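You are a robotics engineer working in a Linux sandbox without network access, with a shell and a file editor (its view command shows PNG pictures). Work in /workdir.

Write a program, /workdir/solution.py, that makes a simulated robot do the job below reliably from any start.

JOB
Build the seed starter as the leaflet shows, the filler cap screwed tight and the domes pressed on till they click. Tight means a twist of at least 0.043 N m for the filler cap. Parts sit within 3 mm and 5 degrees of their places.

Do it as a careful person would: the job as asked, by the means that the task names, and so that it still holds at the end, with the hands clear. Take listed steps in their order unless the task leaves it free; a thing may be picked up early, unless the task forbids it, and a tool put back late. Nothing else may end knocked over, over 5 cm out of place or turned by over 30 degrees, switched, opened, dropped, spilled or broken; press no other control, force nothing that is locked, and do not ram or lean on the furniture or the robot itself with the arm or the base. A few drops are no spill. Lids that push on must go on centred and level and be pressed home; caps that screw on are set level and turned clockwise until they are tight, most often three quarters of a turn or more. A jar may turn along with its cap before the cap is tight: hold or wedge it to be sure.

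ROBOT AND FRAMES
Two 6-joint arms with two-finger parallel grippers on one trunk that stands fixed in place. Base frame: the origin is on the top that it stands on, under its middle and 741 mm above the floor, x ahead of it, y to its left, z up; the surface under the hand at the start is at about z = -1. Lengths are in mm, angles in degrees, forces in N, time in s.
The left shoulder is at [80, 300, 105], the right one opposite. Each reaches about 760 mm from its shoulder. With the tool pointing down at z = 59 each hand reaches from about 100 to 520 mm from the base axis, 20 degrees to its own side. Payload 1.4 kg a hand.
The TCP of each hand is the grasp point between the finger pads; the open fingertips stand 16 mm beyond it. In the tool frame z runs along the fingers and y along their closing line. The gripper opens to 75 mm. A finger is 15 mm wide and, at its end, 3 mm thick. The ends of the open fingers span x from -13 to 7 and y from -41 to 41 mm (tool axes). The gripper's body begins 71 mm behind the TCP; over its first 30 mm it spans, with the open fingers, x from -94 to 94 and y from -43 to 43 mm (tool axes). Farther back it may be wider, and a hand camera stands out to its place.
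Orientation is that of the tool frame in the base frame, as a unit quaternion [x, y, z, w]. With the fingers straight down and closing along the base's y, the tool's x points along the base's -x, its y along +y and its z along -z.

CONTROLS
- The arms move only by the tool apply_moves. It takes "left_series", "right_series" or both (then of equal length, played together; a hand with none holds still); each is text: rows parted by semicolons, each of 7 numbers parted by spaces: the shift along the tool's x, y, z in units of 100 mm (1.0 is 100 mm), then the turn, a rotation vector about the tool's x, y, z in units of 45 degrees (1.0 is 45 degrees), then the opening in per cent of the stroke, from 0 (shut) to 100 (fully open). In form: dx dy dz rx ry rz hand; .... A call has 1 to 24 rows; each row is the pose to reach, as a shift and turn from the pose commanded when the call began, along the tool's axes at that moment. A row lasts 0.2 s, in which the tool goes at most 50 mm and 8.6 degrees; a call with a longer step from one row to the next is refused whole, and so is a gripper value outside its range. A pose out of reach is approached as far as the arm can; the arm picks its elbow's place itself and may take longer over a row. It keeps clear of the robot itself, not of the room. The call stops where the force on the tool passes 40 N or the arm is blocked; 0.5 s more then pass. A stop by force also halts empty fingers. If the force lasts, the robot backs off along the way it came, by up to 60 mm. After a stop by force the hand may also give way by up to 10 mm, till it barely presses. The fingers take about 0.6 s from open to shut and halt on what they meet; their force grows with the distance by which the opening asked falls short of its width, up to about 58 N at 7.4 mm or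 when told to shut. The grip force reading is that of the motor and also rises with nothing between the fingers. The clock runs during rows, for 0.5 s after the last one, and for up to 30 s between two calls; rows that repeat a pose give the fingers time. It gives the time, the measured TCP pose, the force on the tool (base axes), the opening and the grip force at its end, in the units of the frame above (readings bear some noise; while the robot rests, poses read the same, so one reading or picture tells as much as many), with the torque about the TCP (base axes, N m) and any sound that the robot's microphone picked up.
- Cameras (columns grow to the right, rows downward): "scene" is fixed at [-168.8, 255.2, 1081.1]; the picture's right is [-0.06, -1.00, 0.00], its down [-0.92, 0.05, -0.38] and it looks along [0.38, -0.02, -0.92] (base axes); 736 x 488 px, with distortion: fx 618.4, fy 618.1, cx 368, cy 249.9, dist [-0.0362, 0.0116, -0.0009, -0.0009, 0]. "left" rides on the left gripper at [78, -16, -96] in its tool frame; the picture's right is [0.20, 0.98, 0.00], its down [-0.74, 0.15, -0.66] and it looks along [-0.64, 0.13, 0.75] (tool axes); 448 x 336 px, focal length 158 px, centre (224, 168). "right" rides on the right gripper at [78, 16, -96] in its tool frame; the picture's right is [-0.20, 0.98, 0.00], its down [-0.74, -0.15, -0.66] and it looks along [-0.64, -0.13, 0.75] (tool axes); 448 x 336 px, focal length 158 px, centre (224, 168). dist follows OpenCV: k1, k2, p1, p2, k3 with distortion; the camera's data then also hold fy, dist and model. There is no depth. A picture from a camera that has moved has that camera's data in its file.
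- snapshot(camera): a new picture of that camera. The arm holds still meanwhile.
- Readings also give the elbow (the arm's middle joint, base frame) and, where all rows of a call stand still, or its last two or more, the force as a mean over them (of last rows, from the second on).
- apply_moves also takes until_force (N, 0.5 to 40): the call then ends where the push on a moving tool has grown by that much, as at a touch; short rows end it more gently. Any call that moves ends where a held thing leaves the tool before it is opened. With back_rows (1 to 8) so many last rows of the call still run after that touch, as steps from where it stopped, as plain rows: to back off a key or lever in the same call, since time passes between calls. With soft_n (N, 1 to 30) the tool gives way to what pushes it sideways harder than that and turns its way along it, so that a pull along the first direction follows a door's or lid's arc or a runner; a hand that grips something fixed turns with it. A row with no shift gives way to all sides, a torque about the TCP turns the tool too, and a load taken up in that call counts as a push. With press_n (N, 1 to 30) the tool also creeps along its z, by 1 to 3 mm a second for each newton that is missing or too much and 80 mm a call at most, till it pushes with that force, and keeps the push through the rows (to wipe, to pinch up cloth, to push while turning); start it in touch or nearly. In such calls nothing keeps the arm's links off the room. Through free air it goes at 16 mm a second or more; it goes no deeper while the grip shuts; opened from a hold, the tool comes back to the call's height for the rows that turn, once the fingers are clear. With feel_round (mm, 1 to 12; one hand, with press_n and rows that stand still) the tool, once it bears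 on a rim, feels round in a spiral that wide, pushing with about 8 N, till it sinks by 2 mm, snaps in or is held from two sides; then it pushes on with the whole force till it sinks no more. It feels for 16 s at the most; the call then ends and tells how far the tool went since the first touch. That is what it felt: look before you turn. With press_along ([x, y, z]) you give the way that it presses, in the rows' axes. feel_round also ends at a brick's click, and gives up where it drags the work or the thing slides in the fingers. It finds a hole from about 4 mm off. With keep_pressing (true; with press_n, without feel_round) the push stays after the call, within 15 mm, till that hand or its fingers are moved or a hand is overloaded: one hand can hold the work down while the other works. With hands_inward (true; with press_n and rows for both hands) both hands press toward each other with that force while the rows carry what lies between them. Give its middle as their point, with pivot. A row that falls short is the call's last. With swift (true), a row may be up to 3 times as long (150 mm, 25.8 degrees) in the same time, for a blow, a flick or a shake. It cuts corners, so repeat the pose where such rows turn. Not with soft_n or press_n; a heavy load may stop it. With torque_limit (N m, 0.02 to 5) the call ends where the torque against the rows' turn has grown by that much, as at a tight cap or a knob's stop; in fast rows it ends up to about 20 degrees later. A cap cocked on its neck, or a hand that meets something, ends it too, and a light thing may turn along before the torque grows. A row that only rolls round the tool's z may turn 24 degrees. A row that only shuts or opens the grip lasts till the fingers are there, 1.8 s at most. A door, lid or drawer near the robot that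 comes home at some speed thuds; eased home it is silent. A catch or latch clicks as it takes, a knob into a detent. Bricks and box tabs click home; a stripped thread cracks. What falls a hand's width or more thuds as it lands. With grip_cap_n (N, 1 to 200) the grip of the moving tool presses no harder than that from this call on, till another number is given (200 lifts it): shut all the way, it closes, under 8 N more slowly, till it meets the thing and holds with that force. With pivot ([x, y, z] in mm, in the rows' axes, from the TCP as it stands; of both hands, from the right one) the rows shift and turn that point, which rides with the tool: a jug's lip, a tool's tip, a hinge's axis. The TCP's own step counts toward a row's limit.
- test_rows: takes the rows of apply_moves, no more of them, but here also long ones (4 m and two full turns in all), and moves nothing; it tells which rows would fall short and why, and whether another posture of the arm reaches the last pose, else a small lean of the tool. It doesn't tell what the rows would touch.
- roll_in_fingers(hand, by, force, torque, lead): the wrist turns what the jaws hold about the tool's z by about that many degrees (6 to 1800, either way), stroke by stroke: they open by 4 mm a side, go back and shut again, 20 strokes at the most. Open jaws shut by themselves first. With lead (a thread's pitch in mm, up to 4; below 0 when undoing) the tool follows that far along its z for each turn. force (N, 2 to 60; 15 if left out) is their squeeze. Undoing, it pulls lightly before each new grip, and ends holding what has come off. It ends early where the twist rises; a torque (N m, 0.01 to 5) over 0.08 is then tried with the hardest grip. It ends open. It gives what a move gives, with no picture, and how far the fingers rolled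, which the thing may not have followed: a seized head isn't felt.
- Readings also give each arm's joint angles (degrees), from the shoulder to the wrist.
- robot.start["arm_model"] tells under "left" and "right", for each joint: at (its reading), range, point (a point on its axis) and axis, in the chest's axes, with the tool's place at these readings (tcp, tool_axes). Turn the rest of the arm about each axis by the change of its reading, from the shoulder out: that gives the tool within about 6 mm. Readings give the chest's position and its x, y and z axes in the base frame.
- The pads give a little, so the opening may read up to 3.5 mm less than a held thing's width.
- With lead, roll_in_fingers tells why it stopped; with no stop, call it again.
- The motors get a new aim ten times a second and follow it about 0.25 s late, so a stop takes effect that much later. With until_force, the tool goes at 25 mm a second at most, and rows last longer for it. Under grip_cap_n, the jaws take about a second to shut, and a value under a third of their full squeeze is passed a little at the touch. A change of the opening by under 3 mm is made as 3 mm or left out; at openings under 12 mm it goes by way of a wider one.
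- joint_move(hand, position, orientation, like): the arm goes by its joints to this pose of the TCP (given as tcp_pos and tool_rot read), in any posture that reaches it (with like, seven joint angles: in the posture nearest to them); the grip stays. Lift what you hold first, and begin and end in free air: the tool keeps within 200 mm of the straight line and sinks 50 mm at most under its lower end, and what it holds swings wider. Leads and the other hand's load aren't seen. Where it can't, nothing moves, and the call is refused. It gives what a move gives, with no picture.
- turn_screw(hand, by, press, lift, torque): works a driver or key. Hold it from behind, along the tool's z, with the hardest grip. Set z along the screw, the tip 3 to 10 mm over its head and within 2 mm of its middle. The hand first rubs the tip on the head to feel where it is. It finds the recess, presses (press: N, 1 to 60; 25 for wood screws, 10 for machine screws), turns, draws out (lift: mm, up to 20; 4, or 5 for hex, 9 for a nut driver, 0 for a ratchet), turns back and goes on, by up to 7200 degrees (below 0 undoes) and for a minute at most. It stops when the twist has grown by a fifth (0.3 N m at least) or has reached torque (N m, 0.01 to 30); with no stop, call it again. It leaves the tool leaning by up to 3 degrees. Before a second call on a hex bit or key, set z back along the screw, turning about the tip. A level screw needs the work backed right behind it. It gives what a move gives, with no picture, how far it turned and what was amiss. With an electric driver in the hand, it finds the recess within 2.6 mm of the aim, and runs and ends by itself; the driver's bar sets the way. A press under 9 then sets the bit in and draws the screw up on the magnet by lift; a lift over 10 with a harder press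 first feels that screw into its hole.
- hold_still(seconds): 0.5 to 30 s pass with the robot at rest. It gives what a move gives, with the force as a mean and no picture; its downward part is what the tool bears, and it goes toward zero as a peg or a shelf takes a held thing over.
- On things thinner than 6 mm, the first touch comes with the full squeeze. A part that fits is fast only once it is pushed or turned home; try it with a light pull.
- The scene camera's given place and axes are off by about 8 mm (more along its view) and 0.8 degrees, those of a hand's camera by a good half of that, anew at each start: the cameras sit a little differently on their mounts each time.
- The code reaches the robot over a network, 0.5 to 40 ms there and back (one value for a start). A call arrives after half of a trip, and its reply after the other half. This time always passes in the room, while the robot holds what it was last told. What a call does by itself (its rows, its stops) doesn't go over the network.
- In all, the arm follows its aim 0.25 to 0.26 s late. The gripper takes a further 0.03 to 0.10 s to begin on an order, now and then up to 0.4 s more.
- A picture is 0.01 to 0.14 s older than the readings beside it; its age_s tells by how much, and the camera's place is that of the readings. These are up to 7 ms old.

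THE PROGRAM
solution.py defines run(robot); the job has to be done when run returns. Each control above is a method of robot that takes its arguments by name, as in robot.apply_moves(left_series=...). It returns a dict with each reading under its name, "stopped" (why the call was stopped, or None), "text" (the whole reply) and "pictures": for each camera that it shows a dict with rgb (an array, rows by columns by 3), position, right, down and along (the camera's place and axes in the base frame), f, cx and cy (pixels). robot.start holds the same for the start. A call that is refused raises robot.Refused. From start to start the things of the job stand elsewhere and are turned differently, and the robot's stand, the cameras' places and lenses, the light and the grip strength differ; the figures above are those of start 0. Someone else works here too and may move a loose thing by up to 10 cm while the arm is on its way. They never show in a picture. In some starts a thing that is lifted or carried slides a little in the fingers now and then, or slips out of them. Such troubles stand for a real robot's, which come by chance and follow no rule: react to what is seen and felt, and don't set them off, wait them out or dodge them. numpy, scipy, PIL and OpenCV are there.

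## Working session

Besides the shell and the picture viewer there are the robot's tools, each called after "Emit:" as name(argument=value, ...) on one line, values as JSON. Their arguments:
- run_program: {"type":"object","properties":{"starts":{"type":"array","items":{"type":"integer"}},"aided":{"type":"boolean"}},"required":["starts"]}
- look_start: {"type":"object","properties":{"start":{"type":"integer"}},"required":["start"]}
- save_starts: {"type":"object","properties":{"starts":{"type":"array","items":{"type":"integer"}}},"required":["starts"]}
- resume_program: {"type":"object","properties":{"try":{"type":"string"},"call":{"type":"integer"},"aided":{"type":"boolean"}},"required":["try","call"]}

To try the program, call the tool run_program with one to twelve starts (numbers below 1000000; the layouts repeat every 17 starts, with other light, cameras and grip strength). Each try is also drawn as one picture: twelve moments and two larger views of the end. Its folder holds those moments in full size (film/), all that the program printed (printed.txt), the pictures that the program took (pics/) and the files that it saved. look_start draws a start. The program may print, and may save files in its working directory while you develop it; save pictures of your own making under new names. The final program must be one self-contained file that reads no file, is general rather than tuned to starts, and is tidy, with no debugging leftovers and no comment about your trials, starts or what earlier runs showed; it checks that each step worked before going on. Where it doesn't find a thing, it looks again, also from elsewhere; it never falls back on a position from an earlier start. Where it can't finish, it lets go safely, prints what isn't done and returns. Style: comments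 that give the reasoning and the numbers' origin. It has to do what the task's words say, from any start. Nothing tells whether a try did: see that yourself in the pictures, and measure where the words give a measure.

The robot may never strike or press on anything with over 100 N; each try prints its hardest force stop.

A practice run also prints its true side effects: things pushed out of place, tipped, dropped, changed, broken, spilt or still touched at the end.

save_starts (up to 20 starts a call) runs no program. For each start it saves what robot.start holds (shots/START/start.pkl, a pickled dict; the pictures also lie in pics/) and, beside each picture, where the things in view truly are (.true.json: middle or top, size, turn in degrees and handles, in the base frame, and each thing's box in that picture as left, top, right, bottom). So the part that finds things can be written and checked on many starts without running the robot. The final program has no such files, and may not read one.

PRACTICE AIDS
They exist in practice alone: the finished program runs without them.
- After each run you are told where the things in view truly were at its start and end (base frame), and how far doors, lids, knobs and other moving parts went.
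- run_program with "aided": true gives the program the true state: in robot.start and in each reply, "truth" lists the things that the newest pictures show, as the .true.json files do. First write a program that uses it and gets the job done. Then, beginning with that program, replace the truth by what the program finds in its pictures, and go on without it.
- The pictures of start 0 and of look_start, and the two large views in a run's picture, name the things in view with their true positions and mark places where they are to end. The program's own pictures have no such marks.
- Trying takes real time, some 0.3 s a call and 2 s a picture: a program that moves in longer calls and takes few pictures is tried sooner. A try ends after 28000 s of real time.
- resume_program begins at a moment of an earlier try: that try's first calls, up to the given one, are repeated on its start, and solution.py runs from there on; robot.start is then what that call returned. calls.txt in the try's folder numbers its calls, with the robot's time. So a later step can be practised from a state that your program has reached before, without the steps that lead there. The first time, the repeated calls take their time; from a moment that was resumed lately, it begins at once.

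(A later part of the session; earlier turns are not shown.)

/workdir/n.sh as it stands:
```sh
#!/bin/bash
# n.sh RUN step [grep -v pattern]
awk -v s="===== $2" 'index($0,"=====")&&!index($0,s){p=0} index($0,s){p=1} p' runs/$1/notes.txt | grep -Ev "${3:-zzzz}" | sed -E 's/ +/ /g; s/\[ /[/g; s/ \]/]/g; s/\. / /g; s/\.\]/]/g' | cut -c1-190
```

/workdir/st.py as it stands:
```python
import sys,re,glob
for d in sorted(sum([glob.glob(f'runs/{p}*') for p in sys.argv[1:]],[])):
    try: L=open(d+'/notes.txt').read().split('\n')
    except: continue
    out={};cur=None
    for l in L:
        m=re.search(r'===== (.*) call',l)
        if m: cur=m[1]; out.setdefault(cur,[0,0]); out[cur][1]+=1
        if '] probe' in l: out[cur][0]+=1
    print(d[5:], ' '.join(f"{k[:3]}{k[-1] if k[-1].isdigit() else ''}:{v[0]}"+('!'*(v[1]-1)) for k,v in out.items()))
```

Emit:
run_program(starts=[43,44,46,48,49,50,51,52], aided=true)

```text
start 43: the program ran to its end; ended at 789 s after 432 calls; force stops 0; side effects: none; picture: runs/027_start43/film.png
truly, at the start (base frame, mm): pod deck middle [205.0, 334.0, 20.0], turned -89.0 degrees; yellow pod basket middle [196.0, 162.0, 33.0], turned -89.0 degrees; peat pellet middle [285.0, 163.0, 33.0], turned -89.0 degrees; purple pod basket middle [197.0, 100.0, 33.0], turned -89.0 degrees; peat pellet middle [286.0, 101.0, 33.0], turned -89.0 degrees; orange pod basket middle [198.0, 39.0, 33.0], turned -89.0 degrees; peat pellet middle [287.0, 40.0, 33.0], turned -89.0 degrees; lamp mast middle [378.0, 513.0, 99.0], turned -89.0 degrees; lamp head middle [284.0, 599.0, 19.0], turned -179.0 degrees; filler cap middle [275.0, 512.0, 12.0], turned -89.0 degrees; pod dome middle [373.0, 164.0, 20.0], turned -89.0 degrees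; pod dome middle [374.0, 103.0, 20.0], turned -89.0 degrees; pod dome middle [375.0, 41.0, 20.0], turned -89.0 degrees; planter tank middle [349.0, 336.0, 40.0], turned -89.0 degrees; seed starter leaflet middle [547.0, 344.0, 130.0], turned -88.0 degrees; potting board middle [287.0, 335.0, 21.0], turned -89.0 degrees
truly, at the end (base frame, mm): pod deck middle [338.0, 335.0, 84.0], turned -89.0 degrees; yellow pod basket middle [336.0, 416.0, 68.0], turned 16.0 degrees; peat pellet middle [336.0, 417.0, 74.0], turned -30.0 degrees; purple pod basket middle [337.0, 360.0, 68.0], turned 31.0 degrees; peat pellet middle [338.0, 360.0, 74.0], turned -43.0 degrees; orange pod basket middle [338.0, 301.0, 68.0], turned -90.0 degrees; peat pellet middle [339.0, 302.0, 74.0], turned -48.0 degrees; lamp mast middle [399.0, 337.0, 127.0], turned -89.0 degrees; lamp head middle [362.0, 336.0, 209.0], turned -89.0 degrees; filler cap middle [339.0, 247.0, 95.0], turned 24.0 degrees; pod dome middle [336.0, 416.0, 103.0], turned -44.0 degrees; pod dome middle [337.0, 360.0, 103.0], turned -59.0 degrees; pod dome middle [338.0, 301.0, 103.0], turned -74.0 degrees; linen napkin middle [315.0, -186.0, 14.0], its own corners [[337.0, -171.0, -2.0], [355.0, -268.0, 0.0], [376.0, -263.0, 18.0], [326.0, -53.0, -2.0]], 28% lying open; guest tray leaflet middle [563.0, -211.0, 130.0], turned -89.0 degrees; planter tank middle [349.0, 336.0, 40.0], turned -89.0 degrees
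dome 1: the dome 1 is not where it was
The seed starter is built.
432 calls 130 pics 1172 s cpu 87

start 44: the program ran to its end; ended at 818 s after 455 calls; force stops 0; side effects: none; picture: runs/027_start44/film.png
truly, at the start (base frame, mm): pod deck middle [198.0, 333.0, 16.0], turned -90.0 degrees; yellow pod basket middle [186.0, 161.0, 28.0], turned -90.0 degrees; peat pellet middle [275.0, 160.0, 28.0], turned -90.0 degrees; purple pod basket middle [186.0, 99.0, 28.0], turned -90.0 degrees; peat pellet middle [275.0, 99.0, 28.0], turned -90.0 degrees; orange pod basket middle [186.0, 38.0, 28.0], turned -90.0 degrees; peat pellet middle [274.0, 37.0, 28.0], turned -90.0 degrees; lamp mast middle [375.0, 510.0, 94.0], turned -90.0 degrees; lamp head middle [282.0, 597.0, 14.0], turned 180.0 degrees; filler cap middle [272.0, 510.0, 8.0], turned -90.0 degrees; pod dome middle [364.0, 160.0, 15.0], turned -90.0 degrees; pod dome middle [363.0, 98.0, 15.0], turned -90.0 degrees; pod dome middle [363.0, 37.0, 15.0], turned -90.0 degrees; planter tank middle [343.0, 333.0, 36.0], turned -90.0 degrees; seed starter leaflet middle [546.0, 336.0, 125.0], turned -90.0 degrees; guest tray leaflet middle [546.0, -219.0, 125.0], turned -90.0 degrees
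truly, at the end (base frame, mm): pod deck middle [331.0, 332.0, 79.0], turned -90.0 degrees; yellow pod basket middle [333.0, 413.0, 64.0], turned 15.0 degrees; peat pellet middle [332.0, 412.0, 69.0], turned -30.0 degrees; purple pod basket middle [332.0, 357.0, 64.0], turned 30.0 degrees; peat pellet middle [331.0, 357.0, 69.0], turned -36.0 degrees; orange pod basket middle [331.0, 298.0, 64.0], turned 36.0 degrees; peat pellet middle [330.0, 298.0, 69.0], turned -36.0 degrees; lamp mast middle [393.0, 332.0, 122.0], turned -90.0 degrees; lamp head middle [355.0, 333.0, 204.0], turned -90.0 degrees; filler cap middle [331.0, 244.0, 90.0], turned -36.0 degrees; pod dome middle [333.0, 413.0, 98.0], turned 0.0 degrees; pod dome middle [332.0, 357.0, 98.0], turned -61.0 degrees; pod dome middle [331.0, 298.0, 98.0], turned -79.0 degrees; guest tray leaflet middle [546.0, -219.0, 125.0], turned -90.0 degrees; linen napkin middle [299.0, -189.0, 9.0], its own corners [[321.0, -174.0, -7.0], [337.0, -272.0, -5.0], [358.0, -267.0, 13.0], [312.0, -56.0, -7.0]], 28% lying open; planter tank middle [343.0, 333.0, 36.0], turned -90.0 degrees
The seed starter is built.
455 calls 134 pics 1227 s cpu 88

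start 46: the program ran to its end; ended at 831 s after 455 calls; force stops 0; side effects: none; picture: runs/027_start46/film.png
truly, at the start (base frame, mm): mini pump middle [188.0, 602.0, 36.0], turned -87.0 degrees; pod deck middle [210.0, 424.0, 21.0], turned -87.0 degrees; yellow pod basket middle [209.0, 249.0, 34.0], turned -87.0 degrees; peat pellet middle [298.0, 254.0, 34.0], turned -87.0 degrees; peat pellet middle [302.0, 192.0, 34.0], turned -87.0 degrees; orange pod basket middle [216.0, 124.0, 34.0], turned -87.0 degrees; lamp mast middle [377.0, 613.0, 101.0], turned -87.0 degrees; lamp head middle [277.0, 696.0, 19.0], turned -177.0 degrees; filler cap middle [273.0, 607.0, 13.0], turned -87.0 degrees; pod dome middle [388.0, 259.0, 21.0], turned -87.0 degrees; pod dome middle [391.0, 197.0, 21.0], turned -87.0 degrees; pod dome middle [395.0, 134.0, 21.0], turned -87.0 degrees; planter tank middle [356.0, 432.0, 42.0], turned -87.0 degrees; potting board middle [293.0, 429.0, 22.0], turned -87.0 degrees; linen napkin middle [344.0, -91.0, 14.0], its own corners [[364.0, -75.0, -2.0], [387.0, -171.0, 1.0], [407.0, -165.0, 19.0], [349.0, 43.0, -2.0]], 28% lying open; seed starter leaflet middle [553.0, 486.0, 130.0], turned -88.0 degrees
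truly, at the end (base frame, mm): pod deck middle [344.0, 431.0, 86.0], turned -86.0 degrees; yellow pod basket middle [339.0, 513.0, 70.0], turned -144.0 degrees; peat pellet middle [339.0, 514.0, 75.0], turned -41.0 degrees; purple pod basket middle [343.0, 455.0, 70.0], turned 33.0 degrees; peat pellet middle [343.0, 455.0, 75.0], turned -26.0 degrees; lamp mast middle [407.0, 435.0, 129.0], turned -86.0 degrees; lamp head middle [369.0, 433.0, 212.0], turned -86.0 degrees; pod dome middle [339.0, 513.0, 105.0], turned 78.0 degrees; pod dome middle [343.0, 455.0, 105.0], turned 94.0 degrees; linen napkin middle [344.0, -91.0, 14.0], its own corners [[364.0, -75.0, -2.0], [387.0, -171.0, 1.0], [407.0, -165.0, 19.0], [349.0, 43.0, -2.0]], 28% lying open; guest tray leaflet middle [593.0, -105.0, 130.0], turned -87.0 degrees; planter tank middle [356.0, 432.0, 42.0], turned -86.0 degrees; potting board middle [293.0, 429.0, 22.0], turned -87.0 degrees; blue shorts middle [188.0, 1019.0, 24.0], its own corners (two of the hem, then the upper outer ends) [[110.0, 1042.0, -1.0], [286.0, 1060.0, -1.0], [178.0, 1014.0, 19.0], [167.0, 1043.0, 26.0]], the middle of its top edge [115.0, 1055.0, 22.0], 21% lying open; seed starter leaflet middle [553.0, 486.0, 130.0], turned -88.0 degrees
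orange basket: it has slipped from the fingers
The seed starter is built.
455 calls 130 pics 1220 s cpu 88

start 48: the program ran to its end; ended at 800 s after 442 calls; force stops 0; side effects: none; picture: runs/027_start48/film.png
truly, at the start (base frame, mm): mini pump middle [204.0, 528.0, 38.0], turned -94.0 degrees; pod deck middle [202.0, 342.0, 22.0], turned -94.0 degrees; yellow pod basket middle [176.0, 163.0, 35.0], turned -94.0 degrees; peat pellet middle [269.0, 155.0, 35.0], turned -94.0 degrees; peat pellet middle [264.0, 91.0, 35.0], turned -94.0 degrees; peat pellet middle [259.0, 27.0, 35.0], turned -94.0 degrees; lamp mast middle [399.0, 513.0, 104.0], turned -94.0 degrees; lamp head middle [309.0, 612.0, 20.0], turned 176.0 degrees; filler cap middle [292.0, 522.0, 14.0], turned -94.0 degrees; pod dome middle [361.0, 148.0, 22.0], turned -94.0 degrees; pod dome middle [356.0, 84.0, 22.0], turned -94.0 degrees; pod dome middle [351.0, 19.0, 22.0], turned -94.0 degrees; planter tank middle [353.0, 330.0, 43.0], turned -94.0 degrees; guest tray leaflet middle [518.0, -236.0, 130.0], turned -94.0 degrees; seed starter leaflet middle [554.0, 368.0, 130.0], turned -94.0 degrees; potting board middle [287.0, 336.0, 23.0], turned -94.0 degrees
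truly, at the end (base frame, mm): pod deck middle [341.0, 332.0, 89.0], turned -94.0 degrees; yellow pod basket middle [346.0, 417.0, 72.0], turned 11.0 degrees; peat pellet middle [346.0, 417.0, 78.0], turned -33.0 degrees; purple pod basket middle [342.0, 358.0, 72.0], turned 27.0 degrees; peat pellet middle [341.0, 358.0, 78.0], turned -48.0 degrees; orange pod basket middle [339.0, 296.0, 72.0], turned 23.0 degrees; peat pellet middle [338.0, 296.0, 78.0], turned -47.0 degrees; lamp mast middle [405.0, 326.0, 134.0], turned -94.0 degrees; lamp head middle [366.0, 329.0, 220.0], turned -94.0 degrees; filler cap middle [334.0, 239.0, 100.0], turned 69.0 degrees; pod dome middle [346.0, 417.0, 109.0], turned 41.0 degrees; pod dome middle [342.0, 358.0, 109.0], turned 56.0 degrees; pod dome middle [339.0, 296.0, 109.0], turned 39.0 degrees; guest tray leaflet middle [518.0, -236.0, 130.0], turned -94.0 degrees; linen napkin middle [268.0, -186.0, 14.0], its own corners [[291.0, -173.0, -2.0], [300.0, -272.0, 1.0], [321.0, -268.0, 19.0], [291.0, -54.0, -2.0]], 28% lying open; planter tank middle [353.0, 331.0, 43.0], turned -94.0 degrees
The seed starter is built.
442 calls 121 pics 1213 s cpu 80

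start 49: the program ran to its end; ended at 800 s after 444 calls; force stops 0; side effects: none; picture: runs/027_start49/film.png
truly, at the start (base frame, mm): mini pump middle [223.0, 526.0, 39.0], turned -92.0 degrees; pod deck middle [227.0, 342.0, 24.0], turned -92.0 degrees; yellow pod basket middle [208.0, 164.0, 37.0], turned -92.0 degrees; peat pellet middle [300.0, 160.0, 37.0], turned -92.0 degrees; purple pod basket middle [206.0, 100.0, 37.0], turned -92.0 degrees; peat pellet middle [298.0, 96.0, 37.0], turned -92.0 degrees; orange pod basket middle [203.0, 36.0, 37.0], turned -92.0 degrees; peat pellet middle [295.0, 33.0, 37.0], turned -92.0 degrees; lamp mast middle [416.0, 518.0, 105.0], turned -92.0 degrees; lamp head middle [323.0, 612.0, 22.0], turned 178.0 degrees; filler cap middle [310.0, 523.0, 16.0], turned -92.0 degrees; pod dome middle [392.0, 156.0, 24.0], turned -92.0 degrees; pod dome middle [390.0, 93.0, 24.0], turned -92.0 degrees; pod dome middle [387.0, 29.0, 24.0], turned -92.0 degrees; planter tank middle [377.0, 336.0, 45.0], turned -92.0 degrees; potting board middle [312.0, 339.0, 24.0], turned -92.0 degrees
truly, at the end (base frame, mm): pod deck middle [365.0, 337.0, 90.0], turned -92.0 degrees; yellow pod basket middle [367.0, 421.0, 74.0], turned -17.0 degrees; peat pellet middle [369.0, 421.0, 79.0], turned -32.0 degrees; purple pod basket middle [366.0, 362.0, 74.0], turned 28.0 degrees; peat pellet middle [367.0, 362.0, 79.0], turned -30.0 degrees; orange pod basket middle [363.0, 302.0, 74.0], turned 28.0 degrees; peat pellet middle [364.0, 303.0, 79.0], turned -45.0 degrees; lamp mast middle [428.0, 334.0, 134.0], turned -92.0 degrees; lamp head middle [390.0, 335.0, 220.0], turned -92.0 degrees; filler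 cap middle [361.0, 245.0, 101.0], turned 29.0 degrees; pod dome middle [367.0, 421.0, 110.0], turned 39.0 degrees; pod dome middle [366.0, 362.0, 110.0], turned 73.0 degrees; pod dome middle [363.0, 302.0, 110.0], turned -109.0 degrees; guest tray leaflet middle [559.0, -222.0, 132.0], turned -92.0 degrees; linen napkin middle [313.0, -183.0, 16.0], its own corners [[335.0, -170.0, 0.0], [348.0, -268.0, 3.0], [369.0, -263.0, 21.0], [331.0, -51.0, 0.0]], 28% lying open; planter tank middle [377.0, 336.0, 45.0], turned -92.0 degrees
The seed starter is built.
444 calls 126 pics 1197 s cpu 81

start 50: the program ran to its end; ended at 798 s after 445 calls; force stops 0; side effects: none; picture: runs/027_start50/film.png
truly, at the start (base frame, mm): pod deck middle [220.0, 399.0, 19.0], turned -87.0 degrees; yellow pod basket middle [217.0, 215.0, 33.0], turned -87.0 degrees; peat pellet middle [311.0, 219.0, 32.0], turned -87.0 degrees; purple pod basket middle [220.0, 150.0, 33.0], turned -87.0 degrees; peat pellet middle [314.0, 154.0, 32.0], turned -87.0 degrees; orange pod basket middle [223.0, 84.0, 33.0], turned -87.0 degrees; peat pellet middle [317.0, 89.0, 32.0], turned -87.0 degrees; lamp mast middle [398.0, 596.0, 103.0], turned -87.0 degrees; lamp head middle [295.0, 684.0, 17.0], turned -177.0 degrees; filler cap middle [289.0, 591.0, 11.0], turned -87.0 degrees; pod dome middle [405.0, 224.0, 19.0], turned -87.0 degrees; pod dome middle [408.0, 158.0, 19.0], turned -87.0 degrees; pod dome middle [411.0, 93.0, 19.0], turned -87.0 degrees; planter tank middle [374.0, 406.0, 40.0], turned -87.0 degrees; potting board middle [308.0, 403.0, 20.0], turned -87.0 degrees; seed starter leaflet middle [578.0, 378.0, 127.0], turned -90.0 degrees
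truly, at the end (base frame, mm): pod deck middle [362.0, 405.0, 87.0], turned -87.0 degrees; yellow pod basket middle [357.0, 491.0, 70.0], turned -13.0 degrees; peat pellet middle [356.0, 491.0, 76.0], turned -43.0 degrees; purple pod basket middle [360.0, 430.0, 70.0], turned 17.0 degrees; peat pellet middle [360.0, 430.0, 76.0], turned -40.0 degrees; orange pod basket middle [364.0, 369.0, 70.0], turned 32.0 degrees; peat pellet middle [363.0, 368.0, 76.0], turned -29.0 degrees; lamp mast middle [427.0, 408.0, 132.0], turned -87.0 degrees; lamp head middle [387.0, 407.0, 220.0], turned -87.0 degrees; filler cap middle [366.0, 311.0, 98.0], turned 46.0 degrees; pod dome middle [357.0, 491.0, 107.0], turned 65.0 degrees; pod dome middle [360.0, 430.0, 107.0], turned 63.0 degrees; pod dome middle [364.0, 369.0, 107.0], turned 17.0 degrees; linen napkin middle [352.0, -117.0, 11.0], its own corners [[373.0, -101.0, -5.0], [395.0, -198.0, -3.0], [415.0, -192.0, 15.0], [359.0, 17.0, -5.0]], 28% lying open; guest tray leaflet middle [601.0, -134.0, 127.0], turned -87.0 degrees; planter tank middle [374.0, 406.0, 40.0], turned -87.0 degrees
The seed starter is built.
445 calls 124 pics 1171 s cpu 80

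start 51: the program ran to its end; ended at 780 s after 439 calls; force stops 0; side effects: none; picture: runs/027_start51/film.png
truly, at the start (base frame, mm): mini pump middle [218.0, 509.0, 38.0], turned -94.0 degrees; pod deck middle [216.0, 327.0, 23.0], turned -94.0 degrees; yellow pod basket middle [192.0, 152.0, 36.0], turned -94.0 degrees; peat pellet middle [282.0, 145.0, 35.0], turned -94.0 degrees; purple pod basket middle [187.0, 89.0, 36.0], turned -94.0 degrees; peat pellet middle [278.0, 82.0, 35.0], turned -94.0 degrees; orange pod basket middle [183.0, 26.0, 36.0], turned -94.0 degrees; peat pellet middle [273.0, 20.0, 35.0], turned -94.0 degrees; lamp mast middle [409.0, 495.0, 103.0], turned -94.0 degrees; lamp head middle [320.0, 591.0, 21.0], turned 176.0 degrees; filler cap middle [304.0, 503.0, 15.0], turned -94.0 degrees; pod dome middle [373.0, 139.0, 22.0], turned -94.0 degrees; pod dome middle [368.0, 76.0, 22.0], turned -94.0 degrees; pod dome middle [363.0, 13.0, 22.0], turned -94.0 degrees; planter tank middle [364.0, 316.0, 43.0], turned -94.0 degrees; guest tray leaflet middle [527.0, -247.0, 132.0], turned -94.0 degrees
truly, at the end (base frame, mm): pod deck middle [352.0, 317.0, 88.0], turned -94.0 degrees; yellow pod basket middle [357.0, 400.0, 72.0], turned -19.0 degrees; peat pellet middle [356.0, 400.0, 77.0], turned -30.0 degrees; purple pod basket middle [354.0, 342.0, 72.0], turned 27.0 degrees; peat pellet middle [354.0, 342.0, 77.0], turned -32.0 degrees; orange pod basket middle [350.0, 283.0, 72.0], turned 26.0 degrees; peat pellet middle [350.0, 284.0, 77.0], turned -49.0 degrees; lamp mast middle [415.0, 313.0, 132.0], turned -94.0 degrees; lamp head middle [376.0, 316.0, 216.0], turned -94.0 degrees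; filler cap middle [345.0, 227.0, 99.0], turned -83.0 degrees; pod dome middle [357.0, 400.0, 107.0], turned 44.0 degrees; pod dome middle [354.0, 342.0, 107.0], turned -80.0 degrees; pod dome middle [350.0, 283.0, 107.0], turned -94.0 degrees; guest tray leaflet middle [527.0, -247.0, 132.0], turned -94.0 degrees; linen napkin middle [283.0, -200.0, 16.0], its own corners [[305.0, -188.0, 0.0], [315.0, -286.0, 2.0], [336.0, -282.0, 20.0], [305.0, -69.0, 0.0]], 28% lying open; planter tank middle [364.0, 317.0, 43.0], turned -94.0 degrees
The seed starter is built.
439 calls 121 pics 1156 s cpu 79

start 52: the program ran to its end; ended at 1285 s after 671 calls; force stops 0; side effects: none; picture: runs/027_start52/film.png
truly, at the start (base frame, mm): mini pump middle [202.0, 606.0, 39.0], turned -87.0 degrees; pod deck middle [222.0, 422.0, 23.0], turned -87.0 degrees; yellow pod basket middle [219.0, 241.0, 36.0], turned -87.0 degrees; peat pellet middle [311.0, 245.0, 36.0], turned -87.0 degrees; purple pod basket middle [222.0, 177.0, 36.0], turned -87.0 degrees; peat pellet middle [314.0, 181.0, 36.0], turned -87.0 degrees; orange pod basket middle [225.0, 113.0, 36.0], turned -87.0 degrees; peat pellet middle [317.0, 117.0, 36.0], turned -87.0 degrees; lamp mast middle [397.0, 615.0, 105.0], turned -87.0 degrees; lamp head middle [295.0, 702.0, 21.0], turned -177.0 degrees; filler cap middle [289.0, 610.0, 15.0], turned -87.0 degrees; pod dome middle [404.0, 250.0, 23.0], turned -87.0 degrees; pod dome middle [407.0, 185.0, 23.0], turned -87.0 degrees; pod dome middle [410.0, 121.0, 23.0], turned -87.0 degrees; planter tank middle [373.0, 429.0, 44.0], turned -87.0 degrees; potting board middle [308.0, 426.0, 24.0], turned -87.0 degrees
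truly, at the end (base frame, mm): pod deck middle [361.0, 431.0, 90.0], turned -89.0 degrees; yellow pod basket middle [360.0, 517.0, 74.0], turned -155.0 degrees; peat pellet middle [360.0, 516.0, 79.0], turned -38.0 degrees; purple pod basket middle [362.0, 457.0, 74.0], turned 47.0 degrees; peat pellet middle [361.0, 457.0, 79.0], turned -28.0 degrees; orange pod basket middle [361.0, 395.0, 74.0], turned 1.0 degrees; peat pellet middle [360.0, 395.0, 79.0], turned -27.0 degrees; lamp mast middle [425.0, 431.0, 134.0], turned -89.0 degrees; lamp head middle [386.0, 431.0, 220.0], turned -89.0 degrees; filler cap middle [362.0, 338.0, 101.0], turned 66.0 degrees; pod dome middle [360.0, 517.0, 110.0], turned 75.0 degrees; pod dome middle [362.0, 457.0, 110.0], turned -30.0 degrees; pod dome middle [361.0, 395.0, 110.0], turned 14.0 degrees; planter tank middle [373.0, 431.0, 44.0], turned -89.0 degrees; linen napkin middle [353.0, -94.0, 16.0], its own corners [[374.0, -79.0, -1.0], [395.0, -175.0, 2.0], [415.0, -169.0, 20.0], [359.0, 40.0, -1.0]], 28% lying open; seed starter leaflet middle [588.0, 374.0, 132.0], turned -87.0 degrees
purple basket: it has slipped from the fingers
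mast: the mast does not come to rest at its depth
mast: the mast does not come to rest at its depth
mast: the mast does not come to rest at its depth
mast: the mast does not come to rest at its depth
mast: the mast does not come to rest at its depth
the pose is out of reach
The seed starter is built.
671 calls 156 pics 2216 s cpu 106
```

```bash
cd /workdir && ./n.sh 027_start52 mast 'guess|settle' | cut -c1-220 | head -120; python st.py 027; python chk.py 027
```

```text
[383] ===== mast call 383
[383] grip 40.80 [-47.7 32.7 58.7 69.1 71.3 -41.9]
[386] look#109 0.84 | err [0.1 1.1 -0.1] true 397 615 105 tilt 0 yaw -87
[386] at mast 59.80 0.85 0.50
[388] look#110 0.84 | err [0 1 -0.1] true 397 615 105 tilt 0 yaw -87
[388] at mast 64.40 0.80 0.50
[396] realign mast 0.50 0.00 0.77 [-3.4 -3.5 -5.5 -1.6 0.8 2.9]
[396] look#111 0.86 mast:40/0.69/0.50 | err [2.6 0.7 4.6] true 397 616 155 tilt 1 yaw -86
[396] in hand [-0 0.5 1.2 -0.3 0.4 -1.1] 18.70
[398] realign mast 0.59 0.00 0.81 [-9.6 -1.2 -5.5 -0.7 3 0.2]
[398] look#112 0.86 mast:40/0.74/0.50 | err [3.2 1 4.6] true 423 432 192 tilt 1 yaw -88
[398] at deck 75.69 0.99 0.79
[400] look#113 0.86 mast:41/0.83/0.50 tank:23/0.71/0.32 | err [1.8 1.5 4.7] true 406 438 177 tilt 14 yaw -89
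[407] touch [2.4 6 2.5] [12 -8.1 -0] [-4.9 -1.7 4]
[408] slid [-2 3.3 1.5] [11.8 -8.2 0.7] [5 0.1 1.6]
[409] half [-1.4 5.8 3.1] [8.1 -4.1 -0.2] [-5 -1.7 -0.8]
[410] upright [-0.9 6.1 3.9] [2.7 0.4 0.1] [-4.7 -1 2.3]
[411] look#114 0.87 mast:40/0.79/0.50 | err [2.5 -0.4 4.5] true 426 432 176 tilt 2 yaw -88
[411] probe 4.52 [-4.7 -1 2.3]
[414] look#115 0.86 mast:40/0.83/0.50 | err [2.2 0.3 4.2] true 409 441 179 tilt 14 yaw -89
[417] touch [4.5 4.8 2] [11.7 -8.7 -0.1] [-3.4 -1.2 3.6]
[418] slid [-1.6 3.7 1.8] [11.8 -8.7 0.5] [5.7 0.6 2]
[419] half [-1.2 6.2 3.4] [8.5 -3.8 -0] [-4.8 -1.6 0.9]
[420] upright [-1.4 7.7 4.1] [2.6 0.4 0.2] [-5.3 -1.7 0.4]
[421] look#116 0.86 mast:40/0.78/0.50 | err [3 0.1 4.4] true 427 432 176 tilt 2 yaw -88
[421] probe 4.43 [-5.3 -1.7 0.4]
[424] look#117 0.87 mast:40/0.82/0.50 | err [2.4 0.4 4.2] true 411 441 180 tilt 14 yaw -89
[427] touch [5.2 2.3 2.1] [11.7 -8.9 -0.8] [-3 -1.9 3]
[428] slid [-3.5 -0.3 4.2] [12.1 -8.8 0.5] [4.3 -0.9 1]
[429] half [-3.7 3.4 4.1] [7.9 -3.4 0.1] [-5.7 -1.8 -0.7]
[430] upright [-4.2 8 4.6] [2.7 1 0.2] [-5.4 -1.3 -0.2]
[431] look#118 0.86 mast:40/0.75/0.50 | err [2.5 0.2 4.5] true 429 434 176 tilt 2 yaw -88
[431] probe 4.54 [-5.4 -1.3 -0.2]
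[434] look#119 0.84 mast:40/0.81/0.50 | err [2.1 1.2 4.6] true 405 440 177 tilt 14 yaw -89
[435] touch [2.5 4.5 1.2] [11.9 -8.5 0.4] [-4 -1.8 1.6]
[436] slid [-7.8 -0.6 3.6] [12.1 -8 1.8] [4.7 0.4 2.2]
[437] half [-5.9 3.8 3.5] [7.9 -3 0.5] [-5.4 -1.7 -1]
[438] upright [-6.5 6.8 4] [2.6 1.2 0.3] [-4.7 -3 0.2]
[439] realign board 0.90 1.09 1.15 [-0.3 0.4 -0.5 -0.1 0 0.4]
[439] look#120 0.84 mast:40/0.77/0.50 | err [2.9 -0.4 4.3] true 425 436 176 tilt 3 yaw -89
[439] probe 4.29 [-4.7 -3 0.2]
[442] look#121 0.86 mast:40/0.81/0.50 | err [2.1 0.7 4.6] true 408 442 179 tilt 14 yaw -89
[446] touch [4.3 5.7 1.1] [11.9 -8.7 -0.7] [-3.3 -1.9 4.5]
[447] slid [-0.8 4.2 0.5] [12 -9 0.2] [7.4 0.9 1.9]
[448] half [0.9 4.4 -2.1] [7.4 -4.5 0] [-4.2 -2.1 -2.8]
[449] upright [1.1 3.9 -10.5] [0.6 -0.3 0.1] [-4.3 -1.7 -4.8]
[450] look#122 0.87 mast:34/0.84/0.50 | err [3.5 0.2 4] true 426 432 162 tilt 0 yaw -89
[450] probe -10.15 [-4.3 -1.7 -4.8]
[451] lowered 16.63 [3 1.1 8.6]
[452] pushed 4.52 [2 0.1 2]
[454] pushed 5.33 [-0.4 0.8 6]
[456] pushed 4.93 [-0.8 -0.7 7.7]
[458] pushed 4.65 [-0.5 1.4 7.8]
[460] pushed 4.41 [-2.1 -0.7 7.3]
[462] pushed 4.82 [-0.2 0.6 10.1]
[464] pushed 4.28 [-2.2 -1.5 6.8]
[464] mast: the mast does not come to rest at its depth
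[465] ===== mast call 465
[467] realign mast 0.57 0.00 0.79 [-0.8 -0.2 -5.1 -0.1 -0.3 0.2]
[467] look#123 0.82 mast:40/0.74/0.50 | err [3 1 3.6] true 426 433 196 tilt 0 yaw -89
[467] at deck 70.38 0.91 0.77
[469] look#124 0.86 mast:39/0.82/0.50 | err [1.6 1.7 4.4] true 409 440 178 tilt 15 yaw -90
[475] touch [3.8 4.8 1.7] [12 -8.3 -0.2] [-2.7 -0.4 4.5]
[476] slid [-2 3.1 0.2] [12 -8.3 0.6] [7 0.3 1.2]
[477] half [-0.5 3.6 -3] [7.2 -3.8 0.1] [-4.7 -2.2 -2.9]
[478] upright [0.2 3.3 -9.4] [0.7 0 0] [-5 -1.8 -5.5]
[479] look#125 0.86 mast:34/0.84/0.50 | err [2.8 0.9 4] true 426 431 163 tilt 1 yaw -89
[479] probe -9.09 [-5 -1.8 -5.5]
[480] lowered 4.96 [5.4 0.7 4.9]
[481] pushed 4.21 [-1.5 0.1 7.4]
[483] pushed 4.46 [-0.4 0.6 8.7]
[485] pushed 4.83 [-2.5 -1.6 7.9]
[487] pushed 4.95 [1.6 1.3 10.7]
[489] pushed 5.02 [-0.1 -1.4 6]
[491] pushed 5.06 [2.3 1.3 12.8]
[493] pushed 4.39 [0.7 1 9.1]
[493] mast: the mast does not come to rest at its depth
[494] ===== mast call 494
[496] realign mast 0.57 0.00 0.77 [-1.2 -0.3 -4.5 -0.4 -0.1 -0.3]
[496] look#126 0.82 mast:40/0.76/0.50 | err [1.9 0.4 3.8] true 427 431 197 tilt 1 yaw -89
[496] at deck 69.51 0.95 0.76
[498] look#127 0.85 mast:39/0.78/0.50 | err [1.7 0.8 4.7] true 409 440 177 tilt 15 yaw -90
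[500] touch [3.7 4 1.3] [11.9 -8.1 -0.2] [-2.3 -1.6 3.2]
[501] slid [-7.9 -2.4 3.7] [12.1 -7.5 1.2] [5.1 1.4 2.7]
[502] half [-7.9 0.2 3.5] [7.4 -2.6 0.5] [-6.3 -1.5 0.7]
[503] upright [-8.1 2.4 4] [2.1 1.8 0.6] [-5.4 -1.8 0.8]
[504] look#128 0.87 mast:39/0.83/0.50 | err [2.8 0.6 4.2] true 423 436 176 tilt 3 yaw -89
[504] probe 4.20 [-5.4 -1.8 0.8]
[507] look#129 0.86 mast:39/0.80/0.50 | err [1.9 1.5 3.8] true 409 441 178 tilt 15 yaw -91
[509] touch [4.8 2.1 1.3] [11.5 -8.7 0.1] [-1.7 -0.2 5.1]
[510] slid [-7 -2.2 3.6] [11.9 -8 1.4] [7 1.3 3.1]
[511] half [-4.6 2.2 3.5] [7.7 -3.3 0.5] [-5.9 -2.4 0.2]
[512] upright [-4.7 4.1 3.9] [1.9 1 0.3] [-5.9 -2 -0.6]
[513] look#130 0.85 mast:39/0.75/0.50 | err [2.7 -0.1 4.1] true 425 435 176 tilt 2 yaw -90
[513] probe 4.05 [-5.9 -2 -0.6]
[516] look#131 0.85 mast:39/0.80/0.50 | err [2 1.4 3.6] true 409 439 177 tilt 15 yaw -91
[517] touch [4.6 4.2 1.7] [12 -8.7 0.3] [-3.9 -2.3 3.3]
[518] slid [-3.9 -0.3 3] [12.1 -8.6 1.5] [4.4 0.5 2.4]
[519] half [-0.3 2.7 -3.5] [7.1 -4.1 0.1] [-4.4 -2.8 -1.7]
[520] upright [-0.3 2.8 -10.3] [0.5 -0.3 -0] [-4.8 -1.9 -4.3]
[521] look#132 0.87 mast:33/0.83/0.50 | err [3 0.6 4.2] true 427 432 162 tilt 0 yaw -90
[521] probe -9.93 [-4.8 -1.9 -4.3]
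[522] lowered 4.16 [5.6 2.3 4.8]
[523] pushed 4.03 [-0.6 -0.5 8]
[525] pushed 4.31 [3.3 0.9 14]
[527] pushed 5.15 [1.3 0 7.6]
[529] pushed 4.26 [-1.5 -0.9 7.6]
[531] pushed 4.08 [1.1 -0.3 9.2]
[533] pushed 4.52 [-1.4 -0.6 7]
[535] pushed 3.69 [-2.4 -1.6 6.6]
[535] mast: the mast does not come to rest at its depth
[536] ===== mast call 536
[538] look#133 0.85 mast:39/0.73/0.50 | err [2.9 0.8 3.4] true 425 431 195 tilt 0 yaw -90
[538] at deck 77.49 0.99 0.77
[540] look#134 0.87 mast:39/0.81/0.50 | err [2.5 1.9 4.2] true 406 440 178 tilt 15 yaw -91
[541] touch [4.4 3.6 1] [11.9 -8.7 0.2] [-5.2 -2.4 4.4]
[542] slid [-7.4 -1.8 3.4] [12.1 -8.1 1.7] [6.4 2.7 3.4]
[543] half [-5.7 1.3 3.4] [7.5 -2.8 0.6] [-4.1 -0.5 2.2]
[544] upright [-5.6 2.8 3.8] [1.8 1.2 0.3] [-4.5 -1.1 2.3]
[545] look#135 0.87 mast:39/0.83/0.50 | err [3.5 1.4 3.9] true 423 435 176 tilt 2 yaw -90
027_start43 pum:1 dec:1 cap:1 yel:1 pur:1 ora:1 pel1:1 pel2:1 pel3:1 dom1:1! dom2:1 dom3:1 mas:1 lam:1
027_start44 pum:3 dec:1 cap:1 yel:1 pur:1 ora:1 pel1:1 pel2:1 pel3:1 dom1:1 dom2:1 dom3:1 mas:1 lam:1
027_start46 pum:2 dec:1 cap:1 yel:1 pur:1 ora:1! pel1:1 pel2:1 pel3:1 dom1:1 dom2:1 dom3:1 mas:1 lam:1
027_start48 pum:1 dec:1 cap:1 yel:1 pur:1 ora:1 pel1:1 pel2:1 pel3:1 dom1:1 dom2:1 dom3:1 mas:1 lam:1
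027_start49 pum:2 dec:1 cap:1 yel:1 pur:1 ora:1 pel1:1 pel2:1 pel3:1 dom1:1 dom2:1 dom3:1 mas:1 lam:1
027_start50 pum:1 dec:2 cap:1 yel:1 pur:1 ora:1 pel1:1 pel2:1 pel3:1 dom1:1 dom2:1 dom3:1 mas:1 lam:1
027_start51 pum:1 dec:1 cap:1 yel:1 pur:1 ora:1 pel1:1 pel2:1 pel3:1 dom1:1 dom2:1 dom3:1 mas:1 lam:1
027_start52 pum:1 dec:1 cap:1 yel:1 pur:1! ora:1 pel1:1 pel2:1 pel3:1 dom1:1 dom2:1 dom3:1 mas:14!!!!! lam:1
027_start43 pum 0,-1,2 dec 1,0,1 cap 0,-1,2 yel 2,-1,1 pur 0,-1,1 ora 1,-1,1 pel1 1,-1,2 pel2 0,0,2 pel3 0,0,2 dom1 2,-1,1 dom2 0,-1,1 dom3 1,-1,1 mas 0,-1,1/1 lam 0,-3,1/3
027_start44 pum 0,-1,1 dec 1,-1,0 cap 0,-1,1 yel 2,1,0 pur 0,0,0 ora 1,-1,0 pel1 3,0,1 pel2 0,-1,1 pel3 1,-2,1 dom1 2,1,1 dom2 0,0,1 dom3 1,-1,1 mas 1,-1,0/1 lam 0,-4,1/3
027_start46 pum 0,-1,1 dec 0,-1,1 cap 1,-1,2 yel 1,0,1 pur 1,0,1 ora 1,-2,1 pel1 0,0,2 pel2 1,0,2 pel3 1,-2,2 dom1 1,0,2 dom2 1,0,2 dom3 1,-2,2 mas 1,-1,1/1 lam 0,-3,1/3
027_start48 pum 1,-2,1 dec 0,-1,1 cap 0,-1,1 yel 1,-2,1 pur -1,-1,1 ora 1,0,1 pel1 1,-2,1 pel2 -1,-2,1 pel3 1,-1,1 dom1 1,-2,2 dom2 -1,-1,2 dom3 1,0,2 mas 1,-2,1/1 lam 1,-3,1/3
027_start49 pum -1,-1,0 dec -1,-1,0 cap -1,-2,0 yel 1,-2,0 pur 0,-1,0 ora 0,-2,0 pel1 1,0,0 pel2 0,0,0 pel3 -1,-1,0 dom1 1,-2,1 dom2 0,-1,1 dom3 0,-2,1 mas 0,-2,-1/1 lam 1,-3,0/3
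027_start50 pum 0,-1,1 dec 0,-1,0 cap 0,-1,2 yel 2,-1,2 pur 1,-1,2 ora 1,0,2 pel1 1,-2,1 pel2 1,-1,1 pel3 2,-1,1 dom1 2,-1,1 dom2 1,-1,1 dom3 1,0,1 mas 1,-2,1/1 lam 0,-4,1/3
027_start51 pum -1,-1,0 dec 0,-1,0 cap -1,-2,0 yel 1,-2,0 pur 0,-1,0 ora -1,-1,0 pel1 1,-3,1 pel2 0,-1,1 pel3 -2,-1,1 dom1 1,-2,0 dom2 0,-1,0 dom3 -1,-1,0 mas -1,-1,-1/1 lam -1,-4,0/3
027_start52 pum 1,-1,1 dec 0,-1,0 cap 0,-1,0 yel 0,0,0 pur -1,1,0 ora 1,-1,0 pel1 1,0,1 pel2 -1,0,1 pel3 1,-2,1 dom1 0,0,1 dom2 -1,1,1 dom3 1,-1,1 mas 1,-2,0/1 lam 0,-3,1/3
```

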